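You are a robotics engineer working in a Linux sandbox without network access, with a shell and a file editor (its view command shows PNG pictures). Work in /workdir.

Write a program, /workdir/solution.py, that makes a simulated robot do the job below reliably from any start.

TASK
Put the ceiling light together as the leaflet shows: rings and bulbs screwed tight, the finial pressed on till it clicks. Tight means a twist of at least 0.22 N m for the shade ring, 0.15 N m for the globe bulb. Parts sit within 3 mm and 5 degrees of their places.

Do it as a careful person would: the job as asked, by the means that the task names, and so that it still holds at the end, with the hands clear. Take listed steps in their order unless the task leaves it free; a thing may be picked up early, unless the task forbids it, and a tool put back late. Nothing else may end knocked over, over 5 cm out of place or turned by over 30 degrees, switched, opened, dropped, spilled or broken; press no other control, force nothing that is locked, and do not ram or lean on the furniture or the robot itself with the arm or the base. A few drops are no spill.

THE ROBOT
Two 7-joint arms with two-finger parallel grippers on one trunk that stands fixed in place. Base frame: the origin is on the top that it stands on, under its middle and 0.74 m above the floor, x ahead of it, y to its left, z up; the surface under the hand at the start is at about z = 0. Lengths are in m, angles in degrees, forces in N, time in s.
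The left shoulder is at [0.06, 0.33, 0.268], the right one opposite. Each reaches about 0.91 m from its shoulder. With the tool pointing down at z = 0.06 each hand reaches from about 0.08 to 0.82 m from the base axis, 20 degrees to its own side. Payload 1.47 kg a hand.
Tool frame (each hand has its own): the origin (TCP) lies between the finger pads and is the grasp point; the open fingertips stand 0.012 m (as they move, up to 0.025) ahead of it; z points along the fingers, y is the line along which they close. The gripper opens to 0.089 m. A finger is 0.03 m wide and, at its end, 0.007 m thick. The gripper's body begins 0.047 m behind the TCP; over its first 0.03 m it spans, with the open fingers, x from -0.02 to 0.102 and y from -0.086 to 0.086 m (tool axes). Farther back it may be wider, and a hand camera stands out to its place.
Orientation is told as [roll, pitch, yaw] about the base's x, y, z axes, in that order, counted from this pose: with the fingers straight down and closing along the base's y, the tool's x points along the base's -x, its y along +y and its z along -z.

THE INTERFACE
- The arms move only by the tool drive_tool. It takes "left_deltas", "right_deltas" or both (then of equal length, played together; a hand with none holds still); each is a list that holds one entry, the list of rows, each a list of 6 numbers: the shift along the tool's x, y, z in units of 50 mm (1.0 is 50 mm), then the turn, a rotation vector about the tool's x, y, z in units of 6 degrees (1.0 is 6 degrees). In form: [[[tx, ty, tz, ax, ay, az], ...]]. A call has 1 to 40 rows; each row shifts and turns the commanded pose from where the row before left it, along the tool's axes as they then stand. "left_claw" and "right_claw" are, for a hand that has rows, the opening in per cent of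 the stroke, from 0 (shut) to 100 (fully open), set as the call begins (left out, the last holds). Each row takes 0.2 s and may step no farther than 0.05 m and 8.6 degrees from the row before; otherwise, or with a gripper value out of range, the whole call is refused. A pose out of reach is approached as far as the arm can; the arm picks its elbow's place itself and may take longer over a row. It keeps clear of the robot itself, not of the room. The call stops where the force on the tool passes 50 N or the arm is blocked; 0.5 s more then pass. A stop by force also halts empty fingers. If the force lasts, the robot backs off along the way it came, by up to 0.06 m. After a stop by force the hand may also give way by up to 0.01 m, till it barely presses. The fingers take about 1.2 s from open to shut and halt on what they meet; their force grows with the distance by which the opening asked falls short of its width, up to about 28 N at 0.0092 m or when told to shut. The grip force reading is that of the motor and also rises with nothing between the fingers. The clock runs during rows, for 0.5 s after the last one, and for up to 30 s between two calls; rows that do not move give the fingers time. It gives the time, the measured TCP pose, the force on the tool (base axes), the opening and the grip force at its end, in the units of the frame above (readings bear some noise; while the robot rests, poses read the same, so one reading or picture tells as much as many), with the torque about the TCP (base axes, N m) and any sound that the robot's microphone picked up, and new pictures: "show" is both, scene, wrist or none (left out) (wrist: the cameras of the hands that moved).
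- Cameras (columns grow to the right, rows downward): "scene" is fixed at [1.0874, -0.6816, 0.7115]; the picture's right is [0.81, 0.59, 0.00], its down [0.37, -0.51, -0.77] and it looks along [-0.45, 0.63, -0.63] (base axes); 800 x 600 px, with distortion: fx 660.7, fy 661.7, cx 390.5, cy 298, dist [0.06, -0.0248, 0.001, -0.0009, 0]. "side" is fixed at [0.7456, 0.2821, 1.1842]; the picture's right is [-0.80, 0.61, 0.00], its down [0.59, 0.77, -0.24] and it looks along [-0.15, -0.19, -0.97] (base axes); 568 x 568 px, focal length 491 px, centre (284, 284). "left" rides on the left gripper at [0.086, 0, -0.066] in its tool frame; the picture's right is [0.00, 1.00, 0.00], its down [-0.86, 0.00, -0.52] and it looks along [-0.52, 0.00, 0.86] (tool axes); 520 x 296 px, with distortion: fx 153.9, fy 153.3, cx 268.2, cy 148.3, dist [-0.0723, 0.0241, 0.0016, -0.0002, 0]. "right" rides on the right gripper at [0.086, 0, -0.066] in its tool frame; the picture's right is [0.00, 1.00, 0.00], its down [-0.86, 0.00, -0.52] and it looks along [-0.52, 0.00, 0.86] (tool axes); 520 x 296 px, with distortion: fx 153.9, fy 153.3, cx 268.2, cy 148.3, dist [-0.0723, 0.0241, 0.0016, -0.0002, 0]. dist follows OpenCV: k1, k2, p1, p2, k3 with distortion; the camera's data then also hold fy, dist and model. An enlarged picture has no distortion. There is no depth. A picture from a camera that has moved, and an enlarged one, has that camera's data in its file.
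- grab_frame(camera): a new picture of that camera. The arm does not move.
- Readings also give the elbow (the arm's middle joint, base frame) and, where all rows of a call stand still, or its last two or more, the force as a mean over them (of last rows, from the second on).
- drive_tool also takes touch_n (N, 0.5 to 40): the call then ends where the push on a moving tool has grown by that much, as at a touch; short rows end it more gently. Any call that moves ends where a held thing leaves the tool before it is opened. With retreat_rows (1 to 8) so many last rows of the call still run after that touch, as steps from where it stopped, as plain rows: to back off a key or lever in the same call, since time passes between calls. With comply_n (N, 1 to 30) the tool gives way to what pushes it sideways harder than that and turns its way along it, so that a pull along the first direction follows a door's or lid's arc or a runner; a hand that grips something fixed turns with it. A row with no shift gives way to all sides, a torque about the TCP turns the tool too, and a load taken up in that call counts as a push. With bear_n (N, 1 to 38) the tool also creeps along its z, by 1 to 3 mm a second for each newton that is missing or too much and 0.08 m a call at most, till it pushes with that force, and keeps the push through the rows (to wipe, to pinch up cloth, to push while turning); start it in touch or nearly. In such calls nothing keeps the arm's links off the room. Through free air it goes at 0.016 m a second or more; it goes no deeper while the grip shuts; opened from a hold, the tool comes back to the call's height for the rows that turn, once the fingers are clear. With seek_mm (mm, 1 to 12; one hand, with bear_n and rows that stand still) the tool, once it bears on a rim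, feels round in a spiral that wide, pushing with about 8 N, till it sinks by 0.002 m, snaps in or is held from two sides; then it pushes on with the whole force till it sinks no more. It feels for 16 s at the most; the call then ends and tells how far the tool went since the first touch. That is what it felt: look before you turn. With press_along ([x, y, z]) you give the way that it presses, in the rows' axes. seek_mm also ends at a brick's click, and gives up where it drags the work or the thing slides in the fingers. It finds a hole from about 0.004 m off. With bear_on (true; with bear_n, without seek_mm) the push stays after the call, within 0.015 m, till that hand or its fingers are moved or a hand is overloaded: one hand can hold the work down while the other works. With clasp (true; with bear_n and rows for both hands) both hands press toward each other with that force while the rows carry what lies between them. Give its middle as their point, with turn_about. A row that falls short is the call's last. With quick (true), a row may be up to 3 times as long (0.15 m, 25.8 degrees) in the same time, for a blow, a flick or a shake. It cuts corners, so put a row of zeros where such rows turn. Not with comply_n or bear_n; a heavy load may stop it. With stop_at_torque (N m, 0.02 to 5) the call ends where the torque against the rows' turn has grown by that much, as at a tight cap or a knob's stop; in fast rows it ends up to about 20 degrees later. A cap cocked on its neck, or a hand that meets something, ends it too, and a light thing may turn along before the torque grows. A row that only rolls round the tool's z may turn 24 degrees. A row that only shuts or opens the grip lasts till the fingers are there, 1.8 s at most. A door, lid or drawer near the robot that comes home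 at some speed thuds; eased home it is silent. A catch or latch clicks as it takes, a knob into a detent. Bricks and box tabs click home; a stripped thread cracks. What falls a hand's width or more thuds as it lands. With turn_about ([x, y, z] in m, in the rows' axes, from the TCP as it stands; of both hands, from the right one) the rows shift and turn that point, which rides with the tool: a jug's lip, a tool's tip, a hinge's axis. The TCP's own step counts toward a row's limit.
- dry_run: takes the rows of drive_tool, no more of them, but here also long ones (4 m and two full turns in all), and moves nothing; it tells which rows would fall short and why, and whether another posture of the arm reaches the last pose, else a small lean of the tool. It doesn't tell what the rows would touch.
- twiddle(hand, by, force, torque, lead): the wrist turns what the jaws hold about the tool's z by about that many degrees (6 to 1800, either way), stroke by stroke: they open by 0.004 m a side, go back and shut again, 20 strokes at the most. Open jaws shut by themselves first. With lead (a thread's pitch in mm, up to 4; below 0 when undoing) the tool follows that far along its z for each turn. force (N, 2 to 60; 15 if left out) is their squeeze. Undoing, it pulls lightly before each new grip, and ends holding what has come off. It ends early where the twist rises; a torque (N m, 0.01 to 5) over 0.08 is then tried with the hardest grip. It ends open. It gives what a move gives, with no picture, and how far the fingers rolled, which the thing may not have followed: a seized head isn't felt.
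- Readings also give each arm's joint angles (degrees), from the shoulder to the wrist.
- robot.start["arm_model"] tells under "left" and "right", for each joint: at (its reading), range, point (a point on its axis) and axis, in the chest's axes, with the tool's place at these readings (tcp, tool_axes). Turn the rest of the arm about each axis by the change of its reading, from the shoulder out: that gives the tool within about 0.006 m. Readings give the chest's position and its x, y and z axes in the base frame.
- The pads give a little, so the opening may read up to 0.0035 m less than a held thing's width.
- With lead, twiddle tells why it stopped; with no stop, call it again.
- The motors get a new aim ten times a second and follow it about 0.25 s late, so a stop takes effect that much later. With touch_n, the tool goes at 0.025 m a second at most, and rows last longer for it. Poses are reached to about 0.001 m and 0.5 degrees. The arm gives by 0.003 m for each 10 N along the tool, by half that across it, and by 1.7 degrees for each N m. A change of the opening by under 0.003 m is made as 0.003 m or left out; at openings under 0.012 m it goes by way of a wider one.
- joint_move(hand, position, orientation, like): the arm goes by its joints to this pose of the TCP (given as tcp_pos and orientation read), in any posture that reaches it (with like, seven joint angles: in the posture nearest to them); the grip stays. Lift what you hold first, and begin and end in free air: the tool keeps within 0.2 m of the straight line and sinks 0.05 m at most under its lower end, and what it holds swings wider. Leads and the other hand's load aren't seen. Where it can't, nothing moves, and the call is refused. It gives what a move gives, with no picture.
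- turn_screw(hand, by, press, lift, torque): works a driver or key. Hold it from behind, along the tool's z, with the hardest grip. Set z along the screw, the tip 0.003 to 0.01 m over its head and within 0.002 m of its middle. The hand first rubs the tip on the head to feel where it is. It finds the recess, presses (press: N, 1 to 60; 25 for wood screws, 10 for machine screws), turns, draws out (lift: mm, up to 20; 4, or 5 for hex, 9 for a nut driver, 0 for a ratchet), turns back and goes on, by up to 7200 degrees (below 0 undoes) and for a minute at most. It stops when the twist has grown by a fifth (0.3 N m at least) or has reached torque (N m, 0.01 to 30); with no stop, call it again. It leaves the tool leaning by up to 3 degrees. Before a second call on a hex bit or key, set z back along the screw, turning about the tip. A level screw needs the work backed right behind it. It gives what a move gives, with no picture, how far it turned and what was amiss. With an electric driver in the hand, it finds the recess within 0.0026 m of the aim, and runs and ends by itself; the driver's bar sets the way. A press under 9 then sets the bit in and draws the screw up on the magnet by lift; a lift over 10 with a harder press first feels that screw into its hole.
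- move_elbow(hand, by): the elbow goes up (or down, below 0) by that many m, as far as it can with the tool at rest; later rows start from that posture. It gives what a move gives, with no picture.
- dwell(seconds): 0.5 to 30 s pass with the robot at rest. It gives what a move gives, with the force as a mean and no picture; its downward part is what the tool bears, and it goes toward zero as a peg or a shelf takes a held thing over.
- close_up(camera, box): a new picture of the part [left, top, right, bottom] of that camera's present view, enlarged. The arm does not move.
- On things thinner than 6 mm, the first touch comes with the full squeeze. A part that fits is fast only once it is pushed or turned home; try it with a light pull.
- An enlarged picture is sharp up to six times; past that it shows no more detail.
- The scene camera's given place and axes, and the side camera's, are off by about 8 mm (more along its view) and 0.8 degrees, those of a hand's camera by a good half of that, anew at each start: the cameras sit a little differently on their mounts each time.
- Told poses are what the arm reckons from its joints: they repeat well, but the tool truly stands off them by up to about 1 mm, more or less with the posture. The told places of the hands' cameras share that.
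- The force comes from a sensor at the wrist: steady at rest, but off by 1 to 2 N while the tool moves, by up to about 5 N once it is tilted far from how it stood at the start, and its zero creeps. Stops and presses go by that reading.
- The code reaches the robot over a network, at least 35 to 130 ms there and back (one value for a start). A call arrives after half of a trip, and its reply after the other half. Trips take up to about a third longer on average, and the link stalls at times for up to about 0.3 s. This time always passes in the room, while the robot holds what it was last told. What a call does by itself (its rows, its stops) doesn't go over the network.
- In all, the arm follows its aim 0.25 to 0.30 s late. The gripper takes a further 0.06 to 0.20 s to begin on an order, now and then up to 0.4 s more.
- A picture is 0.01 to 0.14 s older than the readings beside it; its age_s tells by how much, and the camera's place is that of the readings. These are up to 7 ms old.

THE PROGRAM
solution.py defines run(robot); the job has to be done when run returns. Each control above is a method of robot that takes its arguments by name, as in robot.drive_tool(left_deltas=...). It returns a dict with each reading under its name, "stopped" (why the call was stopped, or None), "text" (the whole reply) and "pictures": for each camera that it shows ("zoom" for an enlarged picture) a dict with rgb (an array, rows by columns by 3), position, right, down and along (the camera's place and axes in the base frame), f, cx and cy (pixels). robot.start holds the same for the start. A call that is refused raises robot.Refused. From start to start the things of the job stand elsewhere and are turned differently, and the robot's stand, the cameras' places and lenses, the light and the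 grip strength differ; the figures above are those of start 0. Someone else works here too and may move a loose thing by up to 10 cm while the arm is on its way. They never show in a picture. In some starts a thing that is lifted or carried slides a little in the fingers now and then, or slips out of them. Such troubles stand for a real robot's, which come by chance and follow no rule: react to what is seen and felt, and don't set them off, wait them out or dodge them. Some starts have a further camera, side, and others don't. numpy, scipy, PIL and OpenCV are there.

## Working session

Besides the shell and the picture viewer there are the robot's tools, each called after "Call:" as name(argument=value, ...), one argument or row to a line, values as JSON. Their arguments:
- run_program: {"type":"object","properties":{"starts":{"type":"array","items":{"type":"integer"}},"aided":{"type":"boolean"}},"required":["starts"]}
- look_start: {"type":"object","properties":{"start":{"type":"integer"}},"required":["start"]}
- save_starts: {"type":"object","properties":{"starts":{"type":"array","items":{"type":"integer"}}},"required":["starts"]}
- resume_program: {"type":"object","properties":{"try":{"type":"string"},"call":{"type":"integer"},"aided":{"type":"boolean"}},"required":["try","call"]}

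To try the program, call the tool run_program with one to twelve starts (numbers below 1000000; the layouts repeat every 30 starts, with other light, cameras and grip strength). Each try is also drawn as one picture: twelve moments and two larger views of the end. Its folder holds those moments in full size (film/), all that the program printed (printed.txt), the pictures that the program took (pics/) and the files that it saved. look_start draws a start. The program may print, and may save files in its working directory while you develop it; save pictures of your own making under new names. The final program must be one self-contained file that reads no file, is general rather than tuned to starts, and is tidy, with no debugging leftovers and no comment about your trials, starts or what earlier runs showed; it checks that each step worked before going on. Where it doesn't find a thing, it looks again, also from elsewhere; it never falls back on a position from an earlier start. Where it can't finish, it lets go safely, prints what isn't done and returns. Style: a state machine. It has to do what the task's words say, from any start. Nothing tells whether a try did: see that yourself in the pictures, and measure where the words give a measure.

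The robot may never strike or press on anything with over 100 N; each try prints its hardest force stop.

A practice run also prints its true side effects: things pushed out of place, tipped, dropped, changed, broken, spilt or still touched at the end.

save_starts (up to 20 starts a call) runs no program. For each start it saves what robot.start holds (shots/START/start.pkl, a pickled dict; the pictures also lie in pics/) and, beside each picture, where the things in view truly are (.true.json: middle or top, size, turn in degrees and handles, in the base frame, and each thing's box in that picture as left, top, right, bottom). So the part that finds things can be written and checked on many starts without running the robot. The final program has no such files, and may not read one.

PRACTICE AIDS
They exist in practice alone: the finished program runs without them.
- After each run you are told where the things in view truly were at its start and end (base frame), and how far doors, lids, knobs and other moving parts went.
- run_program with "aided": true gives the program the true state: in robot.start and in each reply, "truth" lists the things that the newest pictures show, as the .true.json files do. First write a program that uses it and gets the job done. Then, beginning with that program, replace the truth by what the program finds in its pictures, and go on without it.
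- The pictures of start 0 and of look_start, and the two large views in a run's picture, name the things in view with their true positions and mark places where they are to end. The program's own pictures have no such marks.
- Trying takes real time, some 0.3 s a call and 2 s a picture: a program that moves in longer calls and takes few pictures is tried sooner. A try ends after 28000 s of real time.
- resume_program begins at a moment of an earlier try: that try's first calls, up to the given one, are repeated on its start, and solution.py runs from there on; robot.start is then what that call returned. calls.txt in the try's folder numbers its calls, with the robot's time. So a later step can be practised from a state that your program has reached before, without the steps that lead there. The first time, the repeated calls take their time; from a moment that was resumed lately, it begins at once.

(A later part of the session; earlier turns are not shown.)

```bash
cd /workdir && cat src/35_world.py
```

```text
# ---------------------------------------------------------------- what is known of the bench

WORK_AREA = np.array([[0.2, -0.68], [0.8, 0.68]])
SHARED_AREA = np.array([[0.35, -0.3], [0.7, 0.3]])


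def balance_colours(views, on_board):
    """Set each camera's colour cast by the pixels that on_board(view, pixels) picks."""
    for camera in {view.camera for view in views}:
        colours = np.concatenate([view.colours(view.grid(8))[on_board(view, view.grid(8))]
                                  for view in views if view.camera is camera])
        if len(colours) > 50:
            camera.gain = camera.gain * np.float32(colour_of(TONES[BOARD]) / np.median(colours, axis=0))


def overlap(body, other):
    """The share of a body that lies within another, round one of its own material."""
    if not (isinstance(other.shape, Lathe) and np.isin(PLAIN[body.shape.material], PLAIN[other.shape.material]).all()):
        return 0.0
    x, y, z = other.pose.inward(body.skin(0.005)).T
    return np.mean((np.hypot(x, y) < other.shape.radius + MM) & (z > -MM) & (z < other.shape.height + MM))


class World:
    """The lamp's frame, the things that stay put, the loose parts and the parts fitted so far.

    misfits are the posts whose thread didn't catch the part that is being fitted, and phantoms the
    parts that seemed to lie somewhere but couldn't be had there."""

    def __init__(self):
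        self.frame = self.board = Pose()
        self.fixtures, self.leaflet, self.loose, self.phantoms = [], [], [], []
        self.fitted, self.misfits = {}, set()

    def lamp(self, frame):
        """The canopy and the parts that sit on it without play."""
        screwed = [body for body in self.fitted.values() if body.shape.pitch]
        return [body.within(frame) for body in [DISH, ROD] + SOCKETS + screwed]

    def surroundings(self):
        slipped_on = [body.within(self.frame) for body in self.fitted.values() if not body.shape.pitch]
        return self.fixtures + self.leaflet + self.loose + slipped_on

    def bodies(self, without=None):
        return [body for body in self.lamp(self.frame) + self.surroundings() if body is not without]

    def open_posts(self, kind):
        return [post for post in kind.posts if (kind, post) not in self.fitted]

    def loose_parts(self, kind):
        return [body for body in self.loose if body.shape is kind]

    def missing(self, kind):
        return len(self.open_posts(kind)) - len(self.loose_parts(kind))

    def headroom(self, points, margin=0.0):
        """How far the lowest of these points stands over the table or the board, widened by margin."""
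        on_board = (abs(self.board.inward(points)[:, :2]) < WORK_BOARD.shape.half[:2] + margin).all(1)
        return float((points[:, 2] - on_board * WORK_BOARD.shape.height).min())

    def _set_lamp(self, frame):
        self.frame = frame
        self.fixtures = [body.within(frame) for body in [WORK_BOARD] + CLEATS + HOLDERS]
        self.board = self.fixtures[0].pose

    def spot_lamp(self, views):
        """Find the canopy roughly by its colours. Tells whether it shows."""
        def central(view, pixels):
            rays = view.rays(pixels)
            ground = view.pose.p + rays * view.pose.p[2] / np.maximum(-rays[..., 2:], 1e-3)
            return (abs(ground[..., :2] - SHARED_AREA.mean(0)) < [0.15, 0.4]).all(-1)

        balance_colours(views, central)
        clues = [Clues(view, []) for view in views]
        places = ground_grid(*SHARED_AREA, 0.012) + WORK_BOARD.shape.height * UP
        copper = evidence(DISH, places, clues, 40)
        kept, turns = np.argsort(-copper)[:60], [Pose(R=spin(UP, angle)) for angle in range(-60, 60, 6)]
        black = np.array([np.mean([evidence(socket.within(turned), places[kept], clues) for socket in SOCKETS], 0)
                          for turned in turns])
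        k, place = np.unravel_index((black + copper[kept]).argmax(), black.shape)
        self._set_lamp(turns[k].shifted(places[kept[place]]))
        return black[k, place] + copper[kept[place]] > 0.3

    def calibrate(self, views):
        """Measure the canopy's place, and with it how the cameras sit and tint. Tells whether that worked."""
        cameras = list(dict.fromkeys(view.camera for view in views))

        def build(x):
            for camera, error in zip(cameras, x[3:].reshape(-1, 6)):
                camera.mount_error = Pose(error[:3], turn(error[3:]))
            return self.lamp(self.frame * Pose([x[0], x[1], 0], spin(UP, x[2])))

        balance_colours(views, lambda view, pixels: view.expected(pixels, self.bodies())[1] == BOARD)
        spread = np.concatenate([[0.012, 0.012, 5]] + [camera.mount_spread for camera in cameras])
        fit = fit_edges(build, spread, views, self.fixtures, (25, 15, 10, 6, 4, 2, 1, 1))
        self._set_lamp(fit.bodies[0].pose)
        return fit.support > 0.6

    def find_leaflet(self, views):
        clues = [Clues(view, self.lamp(self.frame) + self.fixtures) for view in views]
        places = ground_grid((0.15, -0.3), (0.45, 0.3), 0.012)
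        guesses = [LEAFLET.within(Pose(R=spin(UP, angle))) for angle in range(-30, 31, 5)]
        scores = np.array([evidence(guess, places, clues, 200, halo=0) for guess in guesses])
        k, place = np.unravel_index(scores.argmax(), scores.shape)
        guess = guesses[k].within(Pose(places[place]))
        slides = np.outer(np.linspace(-0.16, 0.16, 9), guess.pose.R[:, 1])
        self.measure_leaflet([guess.within(Pose(slide)) for slide in slides], views)

    def measure_leaflet(self, guesses, views):
        others = [body for body in self.bodies() if body not in self.leaflet]
        fit = max((fit_edges(lambda x: [guess.nudged([x[0], x[1], 0], x[2] * UP)], [0.02, 0.02, 0.1], views,
                             others, (40, 30, 20, 12, 6, 4)) for guess in guesses), key=lambda fit: fit.support)
        if fit.support > 0.4:
            self.leaflet = fit.bodies

    def register(self, views, others=()):
        """Measure the lamp as the first view sees it, and shift the other views to agree. Tells whether it shows."""
        start = self.frame.at_height(WORK_BOARD.shape.height)
        for view in views:
            view.slack = 1e-5 if view.camera is views[0].camera else 0.002
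        fit = fit_edges(lambda x: self.lamp(start * Pose(x[:3], spin(UP, x[3]))), [0.002, 0.002, 0.0003, 2],
                        views, self.surroundings() + list(others), (6, 3, 1.5, 1))
        if fit.support > 0.33:
            self.frame = fit.bodies[0].pose
            for view, shift in zip(views, fit.shifts):
                view.told, view.slack = view.told.shifted(-shift), view.slack / 8
        return fit.support > 0.33

    def _settle(self, guess, views, others, reaches, swing):
        """A part as the views show it, resting on the bench if it is near it, and that fit."""
        found, fit = refine(guess, views, others, reaches, (0.006, 0.006, 0.002), swing)
        # By the board's edge a part may rest on either level.
        gaps = {round(self.headroom(found.skin(0.003), margin), 4) for margin in (-0.006, 0.0)}
        rests = [found.within(Pose(-gap * UP)) for gap in gaps if gap < 0.005 and fit.support > 0.2]
        found, fit = max((refine(rest, views, others, (4, 2, 1), (0.004, 0.004, 1e-5), swing) for rest in rests),
                         key=lambda entry: entry[1].support, default=(found, fit))
        if found.shape.two_ended and found.tilt > 120:
            found = found.nudged(0.0, np.pi * found.pose.R[:, 0])
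        return found, fit

    def measure(self, body, views, reaches=(8, 4, 2, 1)):
        """Measure a part. It is taken to stand plumb or to lie flat, unless another tilt fits clearly better."""
        kind, others, post = body.shape, self.bodies(without=body), self.post_under(body)
        tilt = min((0, kind.lying or 0), key=lambda tilt: abs(tilt - body.tilt))
        level = Body(kind, body.pose.turned(aligning(body.pose.axis, heading(bearing_of(body.pose.axis), 90 - tilt)),
                                            body.point(kind.waist)))
        found = [self._settle(level.within(Pose(lift * UP)), views, others, reaches[-3:], (1e-5, 1e-5, 0.25))
                 for lift in ((0, 0.005, -0.005) if post else (0,))]
        best = max(found, key=lambda entry: entry[1].support)
        if post and kind is not SHADE:
            return best
        free = self._settle(body, views, others, reaches, 0.25)
        return free if free[1].support > best[1].support + 0.1 else best

    def _best_of(self, guesses, views):
        """Of several guesses at one part, the one that fits best, measured."""
        rough = sorted((refine(guess, views, self.bodies(), (6, 3, 1.5), swing=0.08) for guess in guesses),
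                       key=lambda found: -found[1].support)
        return max((self.measure(body, views, (5, 3, 1.5)) for body, _ in rough[:2]),
                   key=lambda found: found[1].support + 0.08 * (found[0].tilt < 10 and found[0].shape.two_ended))

    def discover(self, kind, views):
        """Look all over these views for parts of a kind that aren't accounted for."""
        if not self.missing(kind):
            return
        clues = [Clues(view, self.bodies()) for view in views]
        level = [body for body in self.bodies() if body.shape in (WORK_BOARD.shape, DISH.shape, SHADE)]
        places = laid_on(ground_grid(*WORK_AREA, max(0.005, kind.radius / 6)), level)
        for body in self.loose:
            if body.shape is not SHADE:
                places = places[np.linalg.norm((places - body.middle)[:, :2], axis=1) > body.shape.radius + 0.005]
        on_posts = [[kind.at_home(post).within(self.frame.shifted(kind.thread / 2 * UP))]
                    for post in self.open_posts(kind)]
        spots = itertools.islice(likely_spots(kind.postures, places, clues), self.missing(kind) + 6)
        doubtful = []
        for guesses in itertools.chain(spots, on_posts):
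            guesses = [guess for guess in guesses if not self._is_known(guess)]
            if not guesses:
                continue
            body, fit = self._best_of(guesses[:4] + [guess for guess in guesses[4:] if guess.tilt < 1], views)
            credence = fit.support * fit.edges / (fit.edges + 25)
            if credence > 0.52:
                self._admit(body)
                for clue in clues:
                    clue.account_for(self.bodies())
            elif credence > 0.36:
                doubtful.append((credence, body))
            if not self.missing(kind):
                break
        for _, body in sorted(doubtful, key=lambda entry: -entry[0]):
            self._admit(body)

    def _is_known(self, body):
        return any(other.shape is body.shape and norm(other.middle - body.middle) < body.shape.radius
                   for other in self.loose + self.phantoms)

    def _admit(self, body):
        apart = max(overlap(body, other) for other in self.bodies()) < 0.3
        if apart and self.missing(body.shape) and not self._is_known(body):
            self.loose.append(body)

    def disbelieve(self, parts):
        self.loose = [body for body in self.loose if body not in parts]
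        self.phantoms += parts

    def follow(self, part, views):
        """Measure a loose part anew. Gives it as it lies now, or None if it has left its place."""
        self.loose.remove(part)
        found = [self.measure(part, views)]
        if part.shape is FINIAL or found[0][1].support < 0.6:
            ground = Pose(np.append(part.middle[:2], part.skin(0.003)[:, 2].min()))
            found.append(self._best_of([posture.within(ground) for posture in part.shape.postures], views))
        body, fit = max(found, key=lambda entry: entry[1].support + 0.03 * (entry is found[0]))
        if fit.support < 0.35:
            self.disbelieve([part])
            return None
        self.loose.append(body)
        return body

    def review(self, parts, views):
        """Drop those of these loose parts that the views show to be gone, and seek them again."""
        for part in parts:
            found, fit = self.measure(part, views)
            shifted = fit.support > 0.5 and norm(found.middle - part.middle) > 0.008
            if fit.edges > 60 and (shifted or fit.support < 0.25):
                self.loose.remove(part)
                self.discover(part.shape, views)

    def post_under(self, part):
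        """The post that a loose part has been set onto, if any."""
        for post in self.open_posts(part.shape):
            x, y, z = (self.frame * post.pose).inward(part.pose.p)
            if np.hypot(x, y) < 0.007 and part.shape.home - 0.005 < z < post.shape.height - 0.005 and part.tilt < 30:
                return post
        return None

    def posts_for(self, part):
        """The posts on which a part may yet be fitted."""
        posts = [post for post in self.open_posts(part.shape) if post not in self.misfits]
        under = self.post_under(part)
        return [under] if under in posts else posts

    def note_fitted(self, kind, post):
        self.fitted[kind, post] = kind.at_home(post)
        self.misfits, self.phantoms = set(), []

    def note_misfit(self, kind, post):
        self.misfits.add(post)
        if self.misfits.issuperset(self.open_posts(kind)):
            self.misfits = {post} if len(self.misfits) > 1 else set()
```

```bash
cd /workdir; cat src/25_kit.py src/30_vision.py
```

```text
# ---------------------------------------------------------------- the kit

DISH = Body(Lathe(solid(COPPER, (0, 0), (130, 0), (130, 12), (124, 20), (0, 20))), Pose())
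SOCKET = Lathe(solid(BLACK, (0, 0), (18.9, 0), (18.9, 58), (17, 60), (15.5, 60), (14, 58.5), (14, 39), (0, 39)))
SOCKETS = [Body(SOCKET, Pose(0.094 * heading(angle) + 0.02 * UP)) for angle in (60, 180, 300)]
ROD = Body(Lathe(solid(STEEL, (0, 0), (5, 0), (5, 91), (4, 92), (0, 92))), Pose(0.02 * UP))

WORK_BOARD = Body(Block((340, 880, 12), BOARD), Pose([0.005, 0, -0.012]))
CLEATS = [Body(Block((12, 80, 14), WOOD), Pose(0.138 * heading(angle), spin(UP, angle))) for angle in range(0, 360, 90)]
HOLDERS = [Body(Lathe(pipe(28.2, 40, 16, 0.8, WOOD, WOOD)), Pose([x, 0.205, 0])) for x in (-0.085, 0.015, 0.115)]
LEAFLET = Body(Block((6, 420, 300), WHITE), Pose(0.002 * UP, spin([0, 1, 0], -30)))


class Kind(Lathe):
    """A sort of part. Lengths are given in mm.

    posts: the sockets or the rod that take one each. home: the height of its foot over the post's
    foot when fitted. waist: the height and the width at which it is gripped. lying: its tilt when
    it lies on its side. thread: the pitch, the length that is screwed, and the twist (N m) to apply."""

    def __init__(self, name, outline, posts, home, waist, lying=None, two_ended=False, thread=(0, 0, 0)):
        super().__init__(outline)
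        self.name, self.posts, self.home, self.lying, self.two_ended = name, posts, home * MM, lying, two_ended
        self.waist, self.width = np.array(waist) * MM
        self.pitch, self.thread, self.twist = np.array(thread) * [MM, MM, 1]

    def at_home(self, post):
        return Body(self, post.pose.shifted(self.home * UP))

    def postures(self):
        """The ways in which it can rest over the origin, the upright one first."""
        bearings = range(0, 180 if self.two_ended else 360, 30) if self.lying else []
        axes = [UP] + [heading(bearing, 90 - self.lying) for bearing in bearings]
        bodies = [Body(self, Pose(R=aligning(UP, axis))) for axis in axes]
        return [body.within(Pose(-np.append(body.middle[:2], body.skin(0.003)[:, 2].min()))) for body in bodies]


SLEEVE = Kind("socket sleeve", pipe(39.8, 49.5, 34, 1.2, BRASS, LIT_BRASS), SOCKETS, 0, (22, 49), lying=90,
              two_ended=True)
TUBE = Kind("stem tube", pipe(11.5, 18, 82, 0.8, BRASS, BRASS), [ROD], 0, (62, 17.5), lying=90, two_ended=True)
FINIAL = Kind("finial", solid(BRASS, (0, 0), (9.1, 0), (9.5, 0.4), (9.5, 12), (11, 16))
              + solid(LIT_BRASS, (11, 24), (3, 33), (0, 33)), [ROD], 82, (20, 21.5), lying=93)
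SHADE = Kind("enamel shade", solid(GREEN, (20.5, 0), (28, 0), (62.5, 13.5), (67.2, 29.3))
             + solid(DIM_WHITE, (63, 30.3), (59.5, 15.5), (28, 2.2), (20.5, 2.2), (20.5, 0)),
             SOCKETS, 34, (30, 4.5))
RING = Kind("shade ring", pipe(39.4, 52.5, 16, 1.6, BLACK, LIT_BLACK), SOCKETS, 37, (16, 52.5), two_ended=True,
            thread=(3.0, 9, 0.4))
BULB = Kind("globe bulb", solid(STEEL, (0, 0), (6, 0), (12.6, 5)) + solid(WHITE, (13, 24.3), *(
    (22.5 * np.cos(a), 53.5 + 22.5 * np.sin(a)) for a in np.linspace(-0.68, np.pi / 2, 11))),
    SOCKETS, 39, (53.5, 44.8), lying=78, thread=(3.6, 7, 0.23))
LEAFLET_ORDER = (SLEEVE, TUBE, FINIAL, SHADE, RING, BULB)


# ---------------------------------------------------------------- pictures

# For each material under white light: log brightness, log red/blue and log green/red, then their spreads.
TONES, TONE_SPREADS = np.split(np.array([
    [4.85, 0.42, -0.09, 0.22, 0.07, 0.03],  # TABLE
    [4.42, 0.33, -0.07, 0.25, 0.07, 0.03],  # BOARD
    [3.46, 0.03, -0.02, 0.45, 0.14, 0.07],  # BLACK
    [4.00, 1.35, -0.33, 0.60, 0.28, 0.09],  # BRASS
    [5.20, 0.07, 0.01, 0.22, 0.13, 0.06],  # WHITE
    [4.40, 0.08, -0.03, 0.38, 0.10, 0.05],  # STEEL
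    [3.80, -0.15, 0.52, 0.40, 0.20, 0.18],  # GREEN
    [4.30, 0.80, -0.34, 0.28, 0.09, 0.04],  # COPPER
    [4.42, 0.59, -0.18, 0.30, 0.10, 0.05],  # WOOD
    [3.60, 0.05, -0.02, 0.40, 0.10, 0.05],  # ROBOT
    [3.98, 0.01, -0.02, 0.45, 0.14, 0.07],  # LIT_BLACK
    [4.70, 1.15, -0.28, 0.60, 0.28, 0.09],  # LIT_BRASS
    [4.75, -0.03, 0.07, 0.22, 0.13, 0.06],  # DIM_WHITE
], np.float32), 2, axis=1)
EDGE_SCALE = np.array([0.75, 0.2, 0.12])


def tone_of(rgb):
    red, green, blue = np.moveaxis(rgb + np.float32(6), -1, 0)
    return np.log(np.stack([(red + green + blue) / 3, red / blue, green / red], -1))


def colour_of(tone):
    shares = np.exp(np.stack([0 * tone[..., 0], tone[..., 2], -tone[..., 1]], -1))
    return np.exp(tone[..., :1]) * shares / shares.mean(-1, keepdims=True) - 6


def camera_pose(picture):
    axes = np.array([picture["right"], picture["down"], picture["along"]]).T
    return Pose(picture["position"], Rotation.from_matrix(axes).as_matrix())


class Camera:
    """A camera's lens, with what has been learnt about its mount and its colour cast."""

    def __init__(self, name, picture):
        self.name = name
        self.size = np.array(picture["rgb"].shape[1::-1])
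        self.matrix = np.array([[picture["f"], 0, picture["cx"]],
                                [0, picture.get("fy", picture["f"]), picture["cy"]], [0, 0, 1]], float)
        self.distortion = np.array(picture.get("dist", np.zeros(5)), float)
        self.mount_error = Pose()
        self.mount_spread = np.array([4, 4, 7, 9, 9, 9]) * (1.5e-3 if name == "scene" else 1e-3)
        self.gain = np.ones(3, np.float32)


class View:
    """One picture without distortion; blinds are the robot's own bodies as they stood in it."""

    def __init__(self, camera, picture, blinds):
        self.camera, self.told = camera, camera_pose(picture)
        self.raw = np.ascontiguousarray(picture["rgb"], np.uint8)
        self.f, self.centre = float(picture["f"]), np.array([picture["cx"], picture["cy"]], float) - 0.5
        self.size = np.array(self.raw.shape[1::-1])
        self.slack = 0.002
        self.blinds = [body for body in blinds if self.may_show(body)]

    @property
    def pose(self):
        return self.told * self.camera.mount_error

    def project(self, points):
        local = self.pose.inward(points)
        return self.f * local[..., :2] / np.maximum(local[..., 2:], 1e-3) + self.centre

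    def rays(self, pixels):
        flat = (np.asarray(pixels, float) - self.centre) / self.f
        return unit(np.concatenate([flat, np.ones_like(flat[..., :1])], -1)) @ self.pose.R.T

    def holds(self, pixels, margin=0):
        return ((pixels >= margin) & (pixels <= self.size - 1 - margin)).all(-1)

    def scale_at(self, point):
        """Pixels per metre."""
        return self.f / max(self.pose.inward(point)[2], 0.02)

    def may_show(self, body):
        x, y, z = self.pose.inward(body.middle)
        slopes = np.concatenate([self.centre, self.size - self.centre]) / self.f
        return bool(((np.array([-x, -y, x, y]) - slopes * z) / np.hypot(1, slopes) < body.shape.reach).all())

    def colours(self, pixels):
        grid = np.asarray(pixels, np.float32).reshape(len(pixels), -1, 2)
        found = cv2.remap(self.raw, grid, None, cv2.INTER_LINEAR, borderMode=cv2.BORDER_REPLICATE)
        return found.reshape(pixels.shape[:-1] + (3,)) * self.camera.gain

    def grid(self, stride):
        return np.stack(np.meshgrid(*(np.arange(0, n, stride) for n in self.size)), -1).astype(float)

    def expected(self, pixels, bodies):
        """What each pixel should show: the distance, the material and the body's index."""
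        hits = first_hits(self.pose.p, self.rays(pixels.reshape(-1, 2)), list(bodies) + self.blinds)
        return [found.reshape(pixels.shape[:-1]) for found in hits]


class Edges:
    """The colour edges of one body in one view, sought within reach (m) of where they should be."""

    def __init__(self, view, body, others, reach):
        self.view, self.scale = view, view.scale_at(body.middle)
        local, tangent = body.shape.contour(body.pose.inward(view.pose.p),
                                            max(2.5 / self.scale, body.shape.reach / 25))
        pixels = view.project(body.pose.outward(local))
        run = unit(view.project(body.pose.outward(local + 1e-4 * tangent)) - pixels)
        normal = run[:, ::-1] * [1, -1]
        sides = np.array([-1.0, 1.0, -3.0, 3.0])[:, None, None]
        _, material, owner = view.expected(pixels + sides * normal, [body] + others)
        contrast = (TONES[material[1]] - TONES[material[0]]) / EDGE_SCALE
        black_on_black = (PLAIN[material[:2]] == BLACK).all(0) & (owner[0] != owner[1])
        keep = (view.holds(pixels, 3) & (owner[:2] == 0).any(0) & (material != ROBOT).all(0)
                & (np.linalg.norm(contrast, axis=1) > 0.6) & ~black_on_black)
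        self.local, self.normal = local[keep], normal[keep]
        self.found, self.strength = pixels[keep], np.zeros(keep.sum())
        if keep.any():
            self._search(run[keep], contrast[keep], int(np.clip(reach * self.scale, 3, 70)))

    def _search(self, run, contrast, reach, blur=1.3):
        offsets = np.arange(-reach - 5, reach + 6)
        grid = (self.found[:, None, None] + offsets[:, None, None] * self.normal[:, None, None]
                + np.array([-1.5, -0.5, 0.5, 1.5])[:, None] * run[:, None, None])
        colour = self.view.colours(grid).mean(2)
        share = np.einsum("nkc,nc->nk", tone_of(colour) / EDGE_SCALE, contrast / (contrast ** 2).sum(1)[:, None])
        rise = gaussian_filter1d(share, blur, axis=1, order=1, mode="nearest") * blur * 3.2
        peaks = (rise >= np.roll(rise, 1, 1)) & (rise > np.roll(rise, -1, 1)) & (abs(offsets) <= reach)
        merit = peaks * np.minimum(rise, 0.9) * (1 - 0.45 * abs(offsets) / reach)
        best, rows = np.clip(merit.argmax(1), 5, len(offsets) - 6), np.arange(len(colour))
        self.strength = (peaks * rise)[rows, best]
        window = colour[rows[:, None], best[:, None] + np.arange(-5, 6)]
        jump = window[:, 7:9].mean(1) - window[:, 2:4].mean(1)
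        jump -= 0.6 * jump.mean(1, keepdims=True)
        slope = gaussian_filter1d(np.einsum("nkc,nc->nk", window, jump), 0.9, axis=1, order=1, mode="nearest")
        top = 3 + slope[:, 3:8].argmax(1)
        left, middle, right = (slope[rows, top + k] for k in (-1, 0, 1))
        fine = np.clip(0.5 * (right - left) / np.maximum(2 * middle - left - right, 1e-6), -0.5, 0.5)
        self.found = self.found + (offsets[best] + top - 5 + fine)[:, None] * self.normal

    def misses(self, pose):
        """With the body at this pose, how many pixels each edge lies from the edge that was found."""
        return ((self.view.project(pose.outward(self.local)) - self.found) * self.normal).sum(1)


Fit = collections.namedtuple("Fit", "numbers bodies shifts support edges")


def fit_edges(build, spread, views, others, reaches):
    """Adjust the numbers that build() turns into bodies till their edges match the views.

    spread tells how far each number may be from zero, reaches (mm) how far each round looks for
    the edges. Each view may shift by its slack. The support is the share of the edges in sight
    that were found in place."""
    count = len(spread)
    scale = np.concatenate([spread, np.repeat([view.slack for view in views], 3)])
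    x = np.zeros(len(scale))
    around = [[body for body in others if view.may_show(body)] for view in views]

    def unpack(scaled):
        numbers, shifts = np.split(scaled * scale, [count])
        return numbers, build(numbers), shifts.reshape(-1, 3)

    def misses(scaled):
        _, built, shifts = unpack(scaled)
        return np.concatenate([e.misses(built[k].pose.shifted(shifts[v])) for v, k, e in edges])

    for reach in np.array(reaches) * MM:
        (_, bodies, offsets), edges = unpack(x), []
        for v, view in enumerate(views):
            seen = [body.within(Pose(offsets[v])) for body in bodies]
            edges += [(v, k, Edges(view, body, seen[:k] + seen[k + 1:] + around[v], reach))
                      for k, body in enumerate(seen) if view.may_show(body)]
        trust = np.clip(np.concatenate([[]] + [e.strength for _, _, e in edges]) * 2.5 - 0.5, 0, 1)
        if (trust > 0.2).sum() < 10:
            return Fit(*unpack(x), 0.0, len(trust))
        weight = np.concatenate([np.full(len(e.local), 60 / max(len(e.local), 60)) for _, _, e in edges])
        wide = np.concatenate([np.full(len(e.local), reach * e.scale) for _, _, e in edges])
        in_view = np.eye(len(views))[np.concatenate([np.full(len(e.local), v) for v, _, e in edges])]
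        start = misses(x)
        ways = block_diag(np.eye(count), np.tile(np.eye(3), len(views)))
        slopes = np.stack([(misses(x + 1e-3 * way) - start) / 1e-3 for way in ways], 1)
        per_view = in_view[:, :, None] * slopes[:, None, count:]
        jacobian = np.hstack([slopes[:, :count], per_view.reshape(len(start), -1)])
        change = np.zeros(len(x))
        for tolerance in (1.0, 0.5, 0.35, 0.25, 0.18, 0.12, 0.12):
            miss = (start + jacobian @ change) / np.maximum(tolerance * wide, 1.0)
            weighted = jacobian.T * (0.5 * weight * trust / (1 + miss ** 2) ** 2)
            change = -np.linalg.solve(weighted @ jacobian + np.eye(len(x)), weighted @ start + x)
        x = x + change
        in_place = (abs(misses(x)) < np.maximum(1.3, 0.4 * wide)) & (trust > 0.2)
    return Fit(*unpack(x), float(weight @ in_place / (weight.sum() + 5)), len(in_place))


def refine(body, views, others, reaches=(8, 4, 2, 1), shift=0.006, swing=0.25):
    """The body moved to where the views show it, and that fit."""
    fit = fit_edges(lambda x: [body.nudged(x[:3], x[3:])], [*np.broadcast_to(shift, 3), *np.broadcast_to(swing, 3)],
                    [view for view in views if view.may_show(body)], others, reaches)
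    return fit.bodies[0], fit


class Clues:
    """Where a view shows each material, leaving out what the known bodies account for."""

    STRIDE = 3

    def __init__(self, view, known):
        self.view = view
        tone = tone_of(cv2.GaussianBlur(view.raw, (3, 3), 0.7) * view.camera.gain)
        odds = np.stack([(1 + (((tone - middle) / spread) ** 2).sum(-1) / 9) ** -6 / spread.prod()
                         for middle, spread in zip(TONES[:ROBOT], TONE_SPREADS)])
        self.likeness = odds / odds.sum(0)
        self.account_for(known)

    def account_for(self, known):
        view = self.view
        self.depth, material, _ = view.expected(view.grid(self.STRIDE), [b for b in known if view.may_show(b)])
        self.known = PLAIN[material]

    def lookup(self, points, materials):
        """Whether each point can be judged in this view, and how much it looks like its material."""
        pixels = self.view.project(points)
        x, y = np.moveaxis(np.clip(pixels + 0.5, 0, self.view.size - 1).astype(int), -1, 0)
        cell = y // self.STRIDE, x // self.STRIDE
        in_front = self.depth[cell] > np.linalg.norm(points - self.view.pose.p, axis=-1) - 0.012
        telling = self.view.holds(pixels) & in_front & (self.known[cell] != materials) & (self.known[cell] != ROBOT)
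        return telling, self.likeness[materials, y, x]


def evidence(body, shifts, clues, samples=24, halo=0.7):
    """For each shift of the body, how much the views speak for it: its colours on it, and not around it."""
    points, normals, materials = body.shape.skin(body.shape.reach / 10)
    points, normals = body.pose.outward(points), normals @ body.pose.R.T
    chosen = np.flatnonzero(normals[:, 2] > -0.3)
    chosen = chosen[(np.arange(1, samples + 1) * 0.618 % 1 * len(chosen)).astype(int)]
    around = body.middle + cylindrical(1.4 * body.shape.reach, circle(1, 1), 0.0)
    total = np.zeros(len(shifts))
    for clue in clues:
        middles = body.middle + shifts
        seen = np.flatnonzero(clue.view.holds(clue.view.project(middles), -clue.view.f * body.shape.reach / 0.3))
        facing = np.maximum(unit(clue.view.pose.p - middles[seen]) @ normals[chosen].T, 0)
        telling, likeness = clue.lookup(shifts[seen, None] + points[chosen], materials[chosen])
        spill = np.multiply(*clue.lookup(shifts[seen, None] + around, np.bincount(materials[chosen]).argmax()))
        gain = likeness - 0.3 - halo * spill.mean(1, keepdims=True)
        total[seen] += (facing * telling * gain).mean(1) / 0.35
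    return total


def ground_grid(low, high, step):
    return np.stack(np.meshgrid(*(np.arange(a, b, step) for a, b in zip(low, high)), 0.0), -1).reshape(-1, 3)


def laid_on(places, bodies):
    """The places, raised onto whatever lies uppermost there."""
    eye = places.mean(0) + 30 * UP
    rays = unit(places - eye)
    return places + np.outer(np.maximum(eye[2] + first_hits(eye, rays, bodies)[0] * rays[:, 2], 0), UP)


def likely_spots(postures, places, clues):
    """Yields, best first, spots where the colours suit a body: each as its postures there, best first."""
    reach = postures[0].shape.reach
    rough = np.max([evidence(body, places, clues, 8) for body in postures[:2]], axis=0)
    places = places[np.argsort(-rough)[:2000]]
    scores = np.max([evidence(body, places, clues) for body in postures[::2]], axis=0)
    while scores.max() > 0.15:
        best = places[scores.argmax()]
        near = best + reach * ground_grid((-0.8, -0.8), (0.85, 0.85), 0.1)
        fine = np.stack([evidence(body, near, clues, 120, halo=0) for body in postures])
        yield [postures[k].within(Pose(near[fine[k].argmax()])) for k in np.argsort(-fine.max(1))]
        scores[np.linalg.norm((places - best)[:, :2], axis=1) < reach] = -1
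```

```bash
cd /workdir && ls runs | tail -30; ls runs/030_start25 runs/030_start25/pics | head -40; cat runs/030_start25/printed.txt
```

```text
028_start43
028_start44
028_start45
028_start46
028_start48
028_start6
028_start65
028_start68
029_start41
029_start43
029_start44
029_start47
029_start49
029_start61
029_start62
029_start63
029_start66
029_start67
029_start69
029_start70
030_start20
030_start21
030_start22
030_start23
030_start24
030_start25
030_start26
030_start27
030_start28
030_start29
runs/030_start25:
calls.txt
film
film.png
pics
printed.txt
solution.py

runs/030_start25/pics:
000_left.json
000_left.png
000_right.json
000_right.png
000_scene.json
000_scene.png
000_side.json
000_side.png
004_zoom.json
004_zoom.png
008_zoom.json
008_zoom.png
009_zoom.json
009_zoom.png
010_zoom.json
010_zoom.png
011_zoom.json
011_zoom.png
012_zoom.json
012_zoom.png
013_zoom.json
013_zoom.png
014_zoom.json
014_zoom.png
018_zoom.json
018_zoom.png
022_zoom.json
022_zoom.png
025_zoom.json
025_zoom.png
030_zoom.json
Fitted: socket sleeve, seated.
Fitted: socket sleeve, seated.
Fitted: socket sleeve, seated.
Fitted: stem tube, seated.
Fitted: finial, clicked home.
Fitted: enamel shade, seated.
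Fitted: enamel shade, seated.
Not fitted: 1 x enamel shade, 3 x shade ring, 3 x globe bulb. Last trouble: no enamel shade is to be seen.
```

View /workdir/runs/030_start25/pics/000_scene.png

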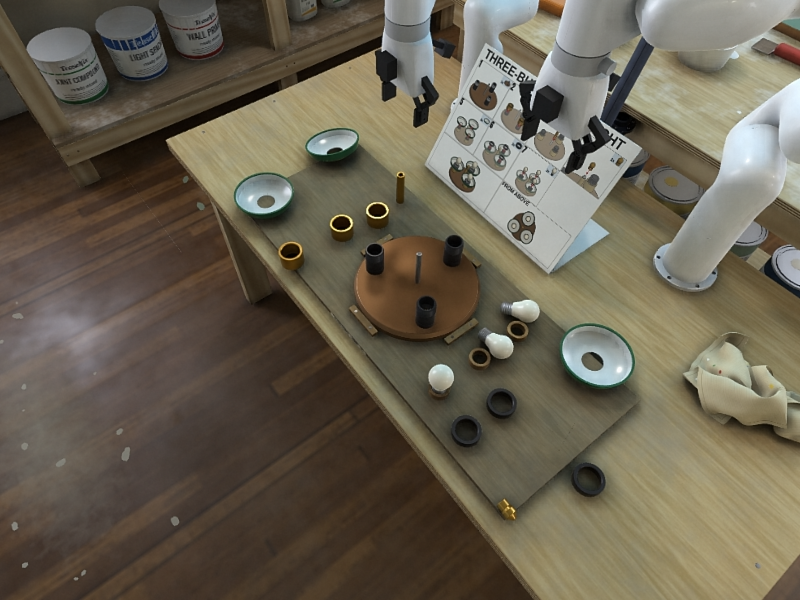

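```bash
cd /workdir && cat src/70_job.py
```

```text
# ---------------------------------------------------------------- the job

# Where the left hand stands to look: x and y from the lamp, its height and its yaw. The right hand mirrors them.
LAMP_STANDS = ((0.01, -0.02, 0.21, 295), (-0.01, 0.02, 0.25, 120))
SIDE_STANDS = ((-0.02, 0.22, 0.3, 100),)
SEARCH_STANDS = ((-0.1, 0.42, 0.27, 200), (0.08, 0.36, 0.27, 150), (0.08, 0.1, 0.27, 200), (-0.1, 0.12, 0.28, 160))
HALF_TURNS, SIDE_TURNS = np.array([0, 180]), np.array([90, 135, 180, 225, 270])
EASIEST_FIRST = (SHADE, BULB, SLEEVE, RING, TUBE, FINIAL)
SETBACKS_ALLOWED = 16


class State(enum.Enum):
    SURVEY = "survey"
    CHOOSE = "choose"
    SEARCH = "search"
    APPROACH = "approach"
    GRASP = "grasp"
    SET_ASIDE = "set_aside"
    CARRY = "carry"
    INSERT = "insert"
    SCREW = "screw"
    RELEASE = "release"
    PRESS = "press"
    CHECK = "check"
    RECOVER = "recover"
    FINISH = "finish"
    DONE = "done"


class Job:
    """The state machine: each state is a method that gives the next state or raises a Setback."""

    def __init__(self, robot):
        self.rig, self.world = Rig(robot), World()
        self.arm = self.rig.arms[0]
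        self.surveyed = False
        self.kind = self.pick = self.place = None
        self.load = self.left_at = self.fastened = None
        self.setbacks, self.shunned = [], []

    def run(self):
        state = State.SURVEY
        while state is not State.DONE:
            try:
                state = getattr(self, state.value)()
            except (Setback, self.rig.robot.Refused) as trouble:
                self.setbacks.append(str(trouble))
                state = State.RECOVER
            if len(self.setbacks) >= SETBACKS_ALLOWED and state is not State.DONE:
                state = State.FINISH

    # -------- moves and looks that the states share

    def rise(self):
        goal = aloft(self.arm.aim, self.load)
        for _ in range(2):
            if goal.p[2] > self.arm.aim.p[2] + 0.005:
                stopped = self.arm.follow([(self.arm.aim.toward(goal, 0.25), 0.01), (goal, 0.03)], rest=1)
                if stopped:
                    raise Setback(stopped)

    def travel(self, goal, low=None, rolling=False):
        """Go to a pose in free air, in a posture that suits the work to be done below it."""
        if not low and norm(self.arm.pose.p - goal.p) < 0.003 and self.arm.pose.degrees_to(goal) < 2:
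            return
        planner = Planner(self.world, self.arm)
        cost, joints = planner.stance(goal, low, rolling)
        if not np.isfinite(cost):
            raise Setback("a pose is out of reach")
        self.rise()
        try:
            for via in planner.route(self.arm.joints, joints, self.load):
                self.arm.fly(via)
            self.arm.fly(joints, goal)
        except self.rig.robot.Refused:
            nearer = aloft(self.arm.aim.toward(goal, 0.3), self.load)
            if planner.room(nearer, self.arm.width) > 0.015 and np.isfinite(planner.stance(nearer).cost):
                self.arm.move(nearer)
            raise

    def use(self, arm):
        """Work with this arm from now on, with the other one out of the way."""
        if arm is not self.arm:
            self.travel(self.arm.lookout)
            self.arm = arm

    def look_from(self, pose):
        self.travel(pose)
        self.arm.hold(opening=FULL_OPENING)
        return self.rig.look_down(self.arm)

    def tour(self, stands, further=0):
        poses = [Pose(self.world.frame.at_height(0).p + [x, y * self.arm.sign, z],
                      tool_axes((yaw + further) * self.arm.sign)) for x, y, z, yaw in stands]
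        return [self.look_from(pose) for pose in poses if self.arm.model.solve(pose) is not None]

    def look_over_bench(self):
        return [self.rig.look_at(self.world.frame.p + [-0.02, y, 0], 0.21) for y in (0, -0.37, 0.37)]

    def look_at_lamp(self, part):
        """Views of a part at the lamp, all made to agree with the hand's camera about the lamp's place."""
        middle = self.world.frame.p + 0.05 * UP
        views = [self.rig.look_at(part.middle, part.shape.reach + 0.015, self.arm),
                 self.rig.look_at(middle, 0.14), self.rig.look_at(middle, 0.14, self.arm)]
        if not self.world.register(views, [part]):
            raise Setback("the lamp doesn't show where it stood")
        return views[:2]

    def measure_load(self, views):
        """Measure how the part sits in the fingers. Tells whether it showed well enough for that."""
        if not self.arm.holds(self.kind):
            raise Setback(f"the {self.kind.name} is not in the fingers")
        views[0].slack = 1e-5
        part, fit = max((refine(self.held, views, self.world.bodies(), reaches, shift=0.003, swing=0.1)
                         for reaches in ((3, 2, 1, 0.7), (12, 8, 5, 3, 2, 1, 0.7))), key=lambda found: found[1].support)
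        if fit.support > 0.3:
            self.load = part.within(self.arm.pose.inverse())
        return fit.support > 0.3

    @property
    def held(self):
        return self.load.within(self.arm.pose)

    @property
    def post(self):
        return self.place.post.within(self.world.frame)

    @property
    def height(self):
        """The height of the held part's foot over its post's foot."""
        return self.held.pose.p[2] - self.post.pose.p[2]

    def over_post(self, height):
        """The tool's pose that holds the part upright on its post's axis, with its foot at this height."""
        axes = aligning(self.arm.aim.R @ self.load.pose.axis, UP) @ self.arm.aim.R
        return Pose(self.post.point(height) - axes @ self.load.pose.p, axes)

    def downward(self):
        return (self.arm.aim.R.T @ -UP).tolist()

    def let_go(self):
        self.load = None
        self.arm.hold(opening=self.arm.width + 0.012)
        self.rise()

    def lay_down(self, tool):
        self.travel(aloft(tool, self.load), tool)
        self.arm.follow([(tool.shifted(0.006 * UP), 0.005), (tool.shifted(-0.001 * UP), 0.001)], touch_n=3)
        self.let_go()

    def put_back(self):
        """Set the held part down where it was taken, or leave it on its post if it is on one."""
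        if self.world.post_under(self.held):
            self.let_go()
        else:
            self.lay_down(self.pick.tool)

    def look_below(self):
        """Look around the hand for the part that it was after."""
        self.arm.move(self.arm.aim.shifted(0.04 * UP), opening=FULL_OPENING)
        below = self.arm.pose.at_height(0.02).p
        self.world.discover(self.kind, [self.rig.look_at(below, 0.2, arm) for arm in (self.arm, None)])

    def comes_off(self, post):
        """Try with a light pull whether the held part comes off this post. If not, the thread has caught it."""
        caught = self.arm.follow([(self.arm.aim.shifted(0.012 * UP), 0.002)], touch_n=8)
        if caught:
            self.world.misfits.discard(post)
        return not caught

    def try_another_post(self):
        """The thread hasn't caught the part: take it on to another post, or leave that to a better grasp."""
        self.world.note_misfit(self.kind, self.place.post)
        self.setbacks.append(f"the thread didn't catch the {self.kind.name}")
        posts = self.world.posts_for(self.held)
        onward = can_screw(self.load) and Planner(self.world, self.arm).best_place(self.load, posts)
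        return State.CARRY if onward and self.comes_off(self.place.post) else State.RELEASE

    # -------- the states

    def survey(self):
        """Find the lamp, calibrate the cameras on it, and find the leaflet and the parts."""
        further, views, near = -20 * len(self.setbacks), [], []
        for self.arm in self.rig.arms:
            views.append(self.look_from(self.arm.lookout.shifted([0, -0.02 * self.arm.sign * len(self.setbacks), 0])))
        overview = self.rig.overview()
        inward = [self.rig.look_at([*SHARED_AREA.mean(0), 0], 0.25, arm) for arm in self.rig.arms]
        if not self.world.spot_lamp([overview] + inward):
            raise Setback("the canopy doesn't show")
        bench = self.look_over_bench()
        for arm in self.rig.arms:
            self.use(arm)
            near += self.tour(LAMP_STANDS, further)
            views += self.tour(SIDE_STANDS)
        if not self.world.calibrate(near + bench[:1]):
            raise Setback("the canopy can't be measured")
        self.world.find_leaflet([overview] + inward + near)
        for kind in EASIEST_FIRST:
            self.world.discover(kind, views + near + bench)
        self.surveyed = True
        return State.SEARCH if any(map(self.world.missing, LEAFLET_ORDER)) else State.CHOOSE

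    def search(self):
        """Look for the missing parts from other places."""
        for arm in sorted(self.rig.arms, key=lambda arm: arm is not self.arm):
            if any(map(self.world.missing, LEAFLET_ORDER)):
                self.use(arm)
                views = self.tour(SEARCH_STANDS[::-1], 25 * (len(self.setbacks) % 4)) + [self.look_from(arm.lookout)]
                views += self.look_over_bench()
                for kind in EASIEST_FIRST:
                    self.world.discover(kind, views)
        if self.kind and not self.world.loose_parts(self.kind):
            self.world.phantoms.clear()
            raise Setback(f"no {self.kind.name} is to be seen")
        return State.CHOOSE

    def choose(self):
        """Choose the next part in the leaflet's order, the hand and the grasp."""
        self.kind = next(filter(self.world.open_posts, LEAFLET_ORDER), None)
        if not self.kind:
            return State.FINISH
        parts = self.world.loose_parts(self.kind)
        if not parts:
            return State.SEARCH
        parts = [part for part in parts if self.world.headroom(part.skin(0.005)) > 0.012] or parts
        for ignored in ([], self.world.loose):
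            planners = [(part, Planner(self.world, arm, ignored + [part]))
                        for part in parts for arm in self.rig.arms if arm.model.within_reach(part.middle)]
            offers = [pick for part, planner in planners for pick in planner.offers(part, self.shunned)]
            self.pick = (first_of_best_plan(offers, parts, self.world.open_posts(self.kind))
                         or cheapest(pick for part, planner in planners for pick in planner.picks(part, self.shunned)))
            if self.pick:
                self.shunned.append(self.pick.tool)
                return State.APPROACH
        self.setbacks.append(f"no {self.kind.name} lies so that it can be taken")
        self.world.disbelieve(parts)
        return State.CHOOSE

    def approach(self):
        """Bring the hand just over the part, and see on the way whether the part is still there."""
        part, tool = self.pick.part, self.pick.tool
        self.use(self.pick.arm)
        self.travel(aloft(tool), tool, self.world.post_under(part) and can_screw(as_held(part, tool)))
        self.arm.hold(opening=self.pick.opening)
        around = [self.rig.look_at(part.middle, 0.15, arm) for arm in (self.arm, None)]
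        self.world.review([other for other in self.world.loose
                           if other is not part and norm(other.middle - part.middle) < 0.15], around)
        self.aim_at_part(around[1:])
        tips = self.pick.tool.outward(hand_points(self.pick.opening))[:, 2].min()
        self.arm.move(self.pick.tool.shifted((self.pick.part.skin(0.005)[:, 2].max() + 0.02 - tips) * UP))
        self.aim_at_part([self.rig.look_at(part.middle, 0.1)])
        return State.GRASP

    def aim_at_part(self, further_views):
        """Measure the chosen part closely and adapt the grasp to it."""
        before = self.pick.part
        close = self.rig.look_at(before.middle, self.kind.reach + 0.02, self.arm)
        close.slack = 1e-5
        part = self.world.follow(before, [close] + further_views)
        if part and norm(part.middle - before.middle) < 0.008:
            planner = Planner(self.world, self.arm, [part])
            meant = self.pick.tool.shifted(part.middle - before.middle)
            tool = min((tool for _, tool, _ in planner.grasps(part)), default=None,
                       key=lambda tool: tool.degrees_to(meant) + norm(tool.p - meant.p) / 0.01)
            if tool and tool.degrees_to(meant) < 12:
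                self.pick = self.pick._replace(part=part, tool=tool)
                return
        raise Setback(f"the {self.kind.name} doesn't lie as it did")

    def grasp(self):
        """Go down around the part, shut the fingers and lift it."""
        part, tool = self.pick.part, self.pick.tool
        self.arm.follow([(tool.at_height(self.arm.aim.p[2]), 0.004), (tool, 0.004)], touch_n=4)
        if self.arm.pose.p[2] > tool.p[2] + 0.003:
            raise Setback("the fingers met something on their way down")
        self.arm.hold(opening=0)
        self.world.loose.remove(part)
        if not self.arm.holds(self.pick):
            self.arm.hold(opening=self.pick.opening)
            raise Setback(f"the fingers didn't close on the {self.kind.name}")
        self.load, self.fastened = as_held(part, self.arm.pose), None
        post = self.world.post_under(part)
        if not post:
            self.world.misfits.clear()
        elif post is self.pick.post and can_screw(self.load):
            self.place = Place(0, post, tool)
            self.look_at_lamp(part)
            return State.SCREW
        elif not self.comes_off(post):
            raise Setback(f"the {self.kind.name} doesn't come off its post")
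        self.rise()
        return State.CARRY if self.pick.post else State.SET_ASIDE

    def set_aside(self):
        """Lay a part that can't be fitted from this grasp where it is easy to take."""
        spot = Planner(self.world, self.arm).clear_spot(self.pick.part, self.pick.tool)
        self.setbacks.append(f"the {self.kind.name} couldn't be fitted as it was held")
        self.lay_down((spot or self.pick).tool)
        self.look_below()
        return State.CHOOSE

    def carry(self):
        """Bring the part over its post and line it up by what the cameras show of both."""
        self.rise()
        self.measure_load([self.rig.look_at(self.held.middle, self.kind.reach + 0.015, self.arm)])
        planner, posts = Planner(self.world, self.arm), self.world.posts_for(self.held)
        self.place = (planner.best_place(self.load, [post for post in posts if post is self.pick.post])
                      or planner.best_place(self.load, posts))
        if not self.place:
            return State.SET_ASIDE
        self.travel(aloft(self.place.tool, self.load), self.place.tool, can_screw(self.load))
        mouth = self.post.shape.height
        self.arm.move(self.over_post(mouth + 0.02))
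        if not self.measure_load(self.look_at_lamp(self.held)):
            raise Setback(f"the {self.kind.name} doesn't show in the fingers")
        self.arm.move(self.over_post(mouth + 0.005), step=0.006)
        return State.INSERT

    def insert(self):
        """Lower the part onto its post, feeling for the way in if it catches."""
        self.rig.sounds.clear()
        kind, rest = self.kind, self.kind.home + self.kind.thread
        stages = [(self.post.shape.height - 0.005, 0.002), (rest + 0.004, 0.005), (kind.home - 0.003, 0.0015)]
        for feel in (4, 6, None):
            self.arm.follow([(self.arm.aim.shifted((height - self.height) * UP), step)
                             for height, step in stages if height < self.height] or [(self.arm.aim, 1)], touch_n=4)
            if feel and self.height > rest + 0.003 and self.arm.holds(kind):
                self.arm.hold(2, bear_n=7, seek_mm=feel, press_along=self.downward())
            if not self.arm.holds(kind):
                raise Setback(f"the {kind.name} left the fingers")
            if kind.pitch and self.height < rest - kind.thread / 2:
                return self.try_another_post()
            if self.height < rest + 0.003:
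                return State.SCREW if can_screw(self.load) else State.RELEASE
        raise Setback(f"the {kind.name} doesn't go onto its post")

    def screw(self):
        """Turn the part stroke by stroke till it resists, then tighten it. If it binds early, turn it back."""
        arm, kind, height = self.arm, self.kind, self.height
        about = Pose(self.load.point(kind.waist), aligning(UP, -self.load.pose.axis))
        to_turn, slack_twist = 360 * (kind.thread / kind.pitch + 1.5), arm.reading("ft_torque")[2]
        while to_turn > 0:
            stroke, before = arm.model.roll_left(arm.joints), arm.pose.p[2]
            resists = stroke and arm.twist(stroke, about, step=16, bear_n=4, stop_at_torque=0.42 * kind.twist)
            height, to_turn = max(height + arm.pose.p[2] - before, kind.home), to_turn - max(stroke, 60)
            twist = resists and self.tighten(about, slack_twist)
            if twist:
                if height < kind.home + 0.6 * kind.thread:
                    self.fastened = f"tightened to {twist:.2f} N m"
                    return State.RELEASE
                arm.twist(-arm.model.roll_left(arm.joints, -1), about, bear_n=2)
            arm.hold(opening=kind.width + 0.01)
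            arm.move(Pose(self.post.point(height + kind.waist + TOP_GRIP), aligning(arm.aim.axis, -UP) @ arm.aim.R))
            arm.twist(-arm.model.roll_left(arm.joints, -1), rest=1)
            slack_twist = arm.reading("ft_torque")[2]
            arm.hold(opening=0)
            about = Pose()
            self.load = Body(kind, Pose(self.post.point(height))).within(arm.pose.inverse())
            if not arm.holds(kind):
                raise Setback(f"the fingers lost the {kind.name}")
        return self.try_another_post()

    def tighten(self, about, slack_twist):
        """Turn on degree by degree till the twist, which chatters, averages what the part needs. Gives that mean."""
        felt = collections.deque(np.zeros(5), maxlen=5)
        for _ in range(45):
            self.arm.twist(1.0, about, rest=1)
            felt.append(self.arm.reading("ft_torque")[2] - slack_twist)
            if np.mean(felt) >= self.kind.twist:
                return np.mean(felt)
        return None

    def listen_for_click(self):
        self.fastened = "clicked home" if self.rig.heard("snap", "click") else None
        return self.fastened

    def release(self):
        """Open the fingers and take the hand off the part."""
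        height = np.clip(self.height, self.kind.home, self.kind.home + self.kind.thread * (not self.fastened))
        self.left_at = Body(self.kind, Pose(self.post.point(height)))
        self.let_go()
        if self.kind is FINIAL:
            self.listen_for_click()
        return State.CHECK

    def press(self):
        """Press the finial home with the shut fingertips, ever harder, till it clicks."""
        arm, tips = self.arm, finger_reach(0) * UP
        top = self.kind.home + self.kind.height + tips[2]
        outward = heading(bearing_of(self.post.pose.p - arm.model.points[1]))
        yaws = bearing_of(outward) + HALF_TURNS
        self.travel(Planner(self.world, arm).stand_over([self.post.point(top + 0.03)], yaws))
        self.look_at_lamp(self.kind.at_home(self.post))
        arm.hold(opening=0)
        arm.move(Pose(self.post.point(top + 0.012), arm.aim.R))
        arm.follow([(arm.aim.shifted(-0.016 * UP), 0.002)], touch_n=4)
        touch, pushed = arm.pose.outward(tips), np.zeros(3)
        for count in range(22):
            force, stray = arm.reading("ft_force"), arm.pose.outward(tips) - touch
            if self.listen_for_click() or norm(stray) > 0.006:
                break
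            # The arm gives outward as the push grows, and a finial that sticks is rocked a little.
            step = (0.00015 * force - 0.7 * stray) * [1, 1, 0] - (force[2] < 39) * 0.0025 * (UP + 0.25 * outward)
            step += (force[2] > 30) * 0.002 * heading(90 * count)
            pushed += step
            if arm.push(step):
                break
        arm.push(0.004 * UP - pushed, rows=4)
        self.listen_for_click()
        self.rise()
        arm.hold(opening=FULL_OPENING)
        return State.CHECK

    def check(self):
        """See whether the part sits in its place; in doubt, look from another side too."""
        kind, post = self.kind, self.place.post
        for last in (False, True):
            views = self.look_at_lamp(self.left_at)
            part, fit = self.world.measure(self.left_at, views)
            x, y, z = part.middle - kind.at_home(self.post).middle
            # A click or a twist has told more than a picture can.
            doubt = 0.005 if self.fastened else 0.003
            in_place = fit.support > 0.3 and max(np.hypot(x, y), abs(z)) < doubt and part.tilt < 5
            if in_place and (self.fastened or not (kind.pitch or kind is FINIAL)):
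                print(f"Fitted: {kind.name}, {self.fastened or 'seated'}.")
                self.world.note_fitted(kind, post)
                self.setbacks, self.shunned = [], []
                return State.CHOOSE
            if last or fit.support > 0.5 and not self.fastened and self.world.post_under(part):
                break
            yaws = bearing_of(-self.arm.pose.R[:, 0]) + SIDE_TURNS
            stands = np.linspace(self.post.pose.p, self.world.frame.p + 0.02 * UP, 4)[:3] + 0.19 * UP
            self.travel(Planner(self.world, self.arm).stand_over(stands, yaws))
        self.setbacks.append(f"the {kind.name} isn't home yet")
        if kind is FINIAL and self.world.post_under(part):
            return State.PRESS
        if fit.support > 0.3:
            self.world.loose.append(part)
        return State.CHOOSE

    def recover(self):
        """After a setback, try again with the part in the hand, or free the hand and see how things lie."""
        self.rig.call("dwell", seconds=1.5)
        self.arm.aim = self.arm.pose
        if not self.surveyed:
            return State.SURVEY
        if self.load and self.arm.width > 0.0015:
            on_post = self.world.post_under(self.held)
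            if len(self.setbacks) % 3 and self.arm.holds(self.kind) and not on_post:
                return State.CARRY
            self.put_back()
        self.load = None
        self.rise()
        if self.kind and self.world.missing(self.kind):
            self.look_below()
        for leaflet in self.world.leaflet:
            views = [self.rig.look_at(leaflet.middle, 0.27, arm) for arm in (self.arm, None)]
            self.world.measure_leaflet([leaflet], views)
        return State.CHOOSE

    def finish(self):
        """Let go of anything held, take the hands away and tell how the job stands."""
        for step in (lambda: self.load and self.put_back(), lambda: self.travel(self.arm.lookout)):
            try:
                step()
            except (Setback, self.rig.robot.Refused) as trouble:
                self.setbacks.append(str(trouble))
        left = [f"{len(self.world.open_posts(kind))} x {kind.name}" for kind in LEAFLET_ORDER
                if self.world.open_posts(kind)]
        if left:
            print(f"Not fitted: {', '.join(left)}. Last trouble: {self.setbacks[-1]}.")
        else:
            print("The light is put together.")
        return State.DONE


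def run(robot):
    Job(robot).run()
```

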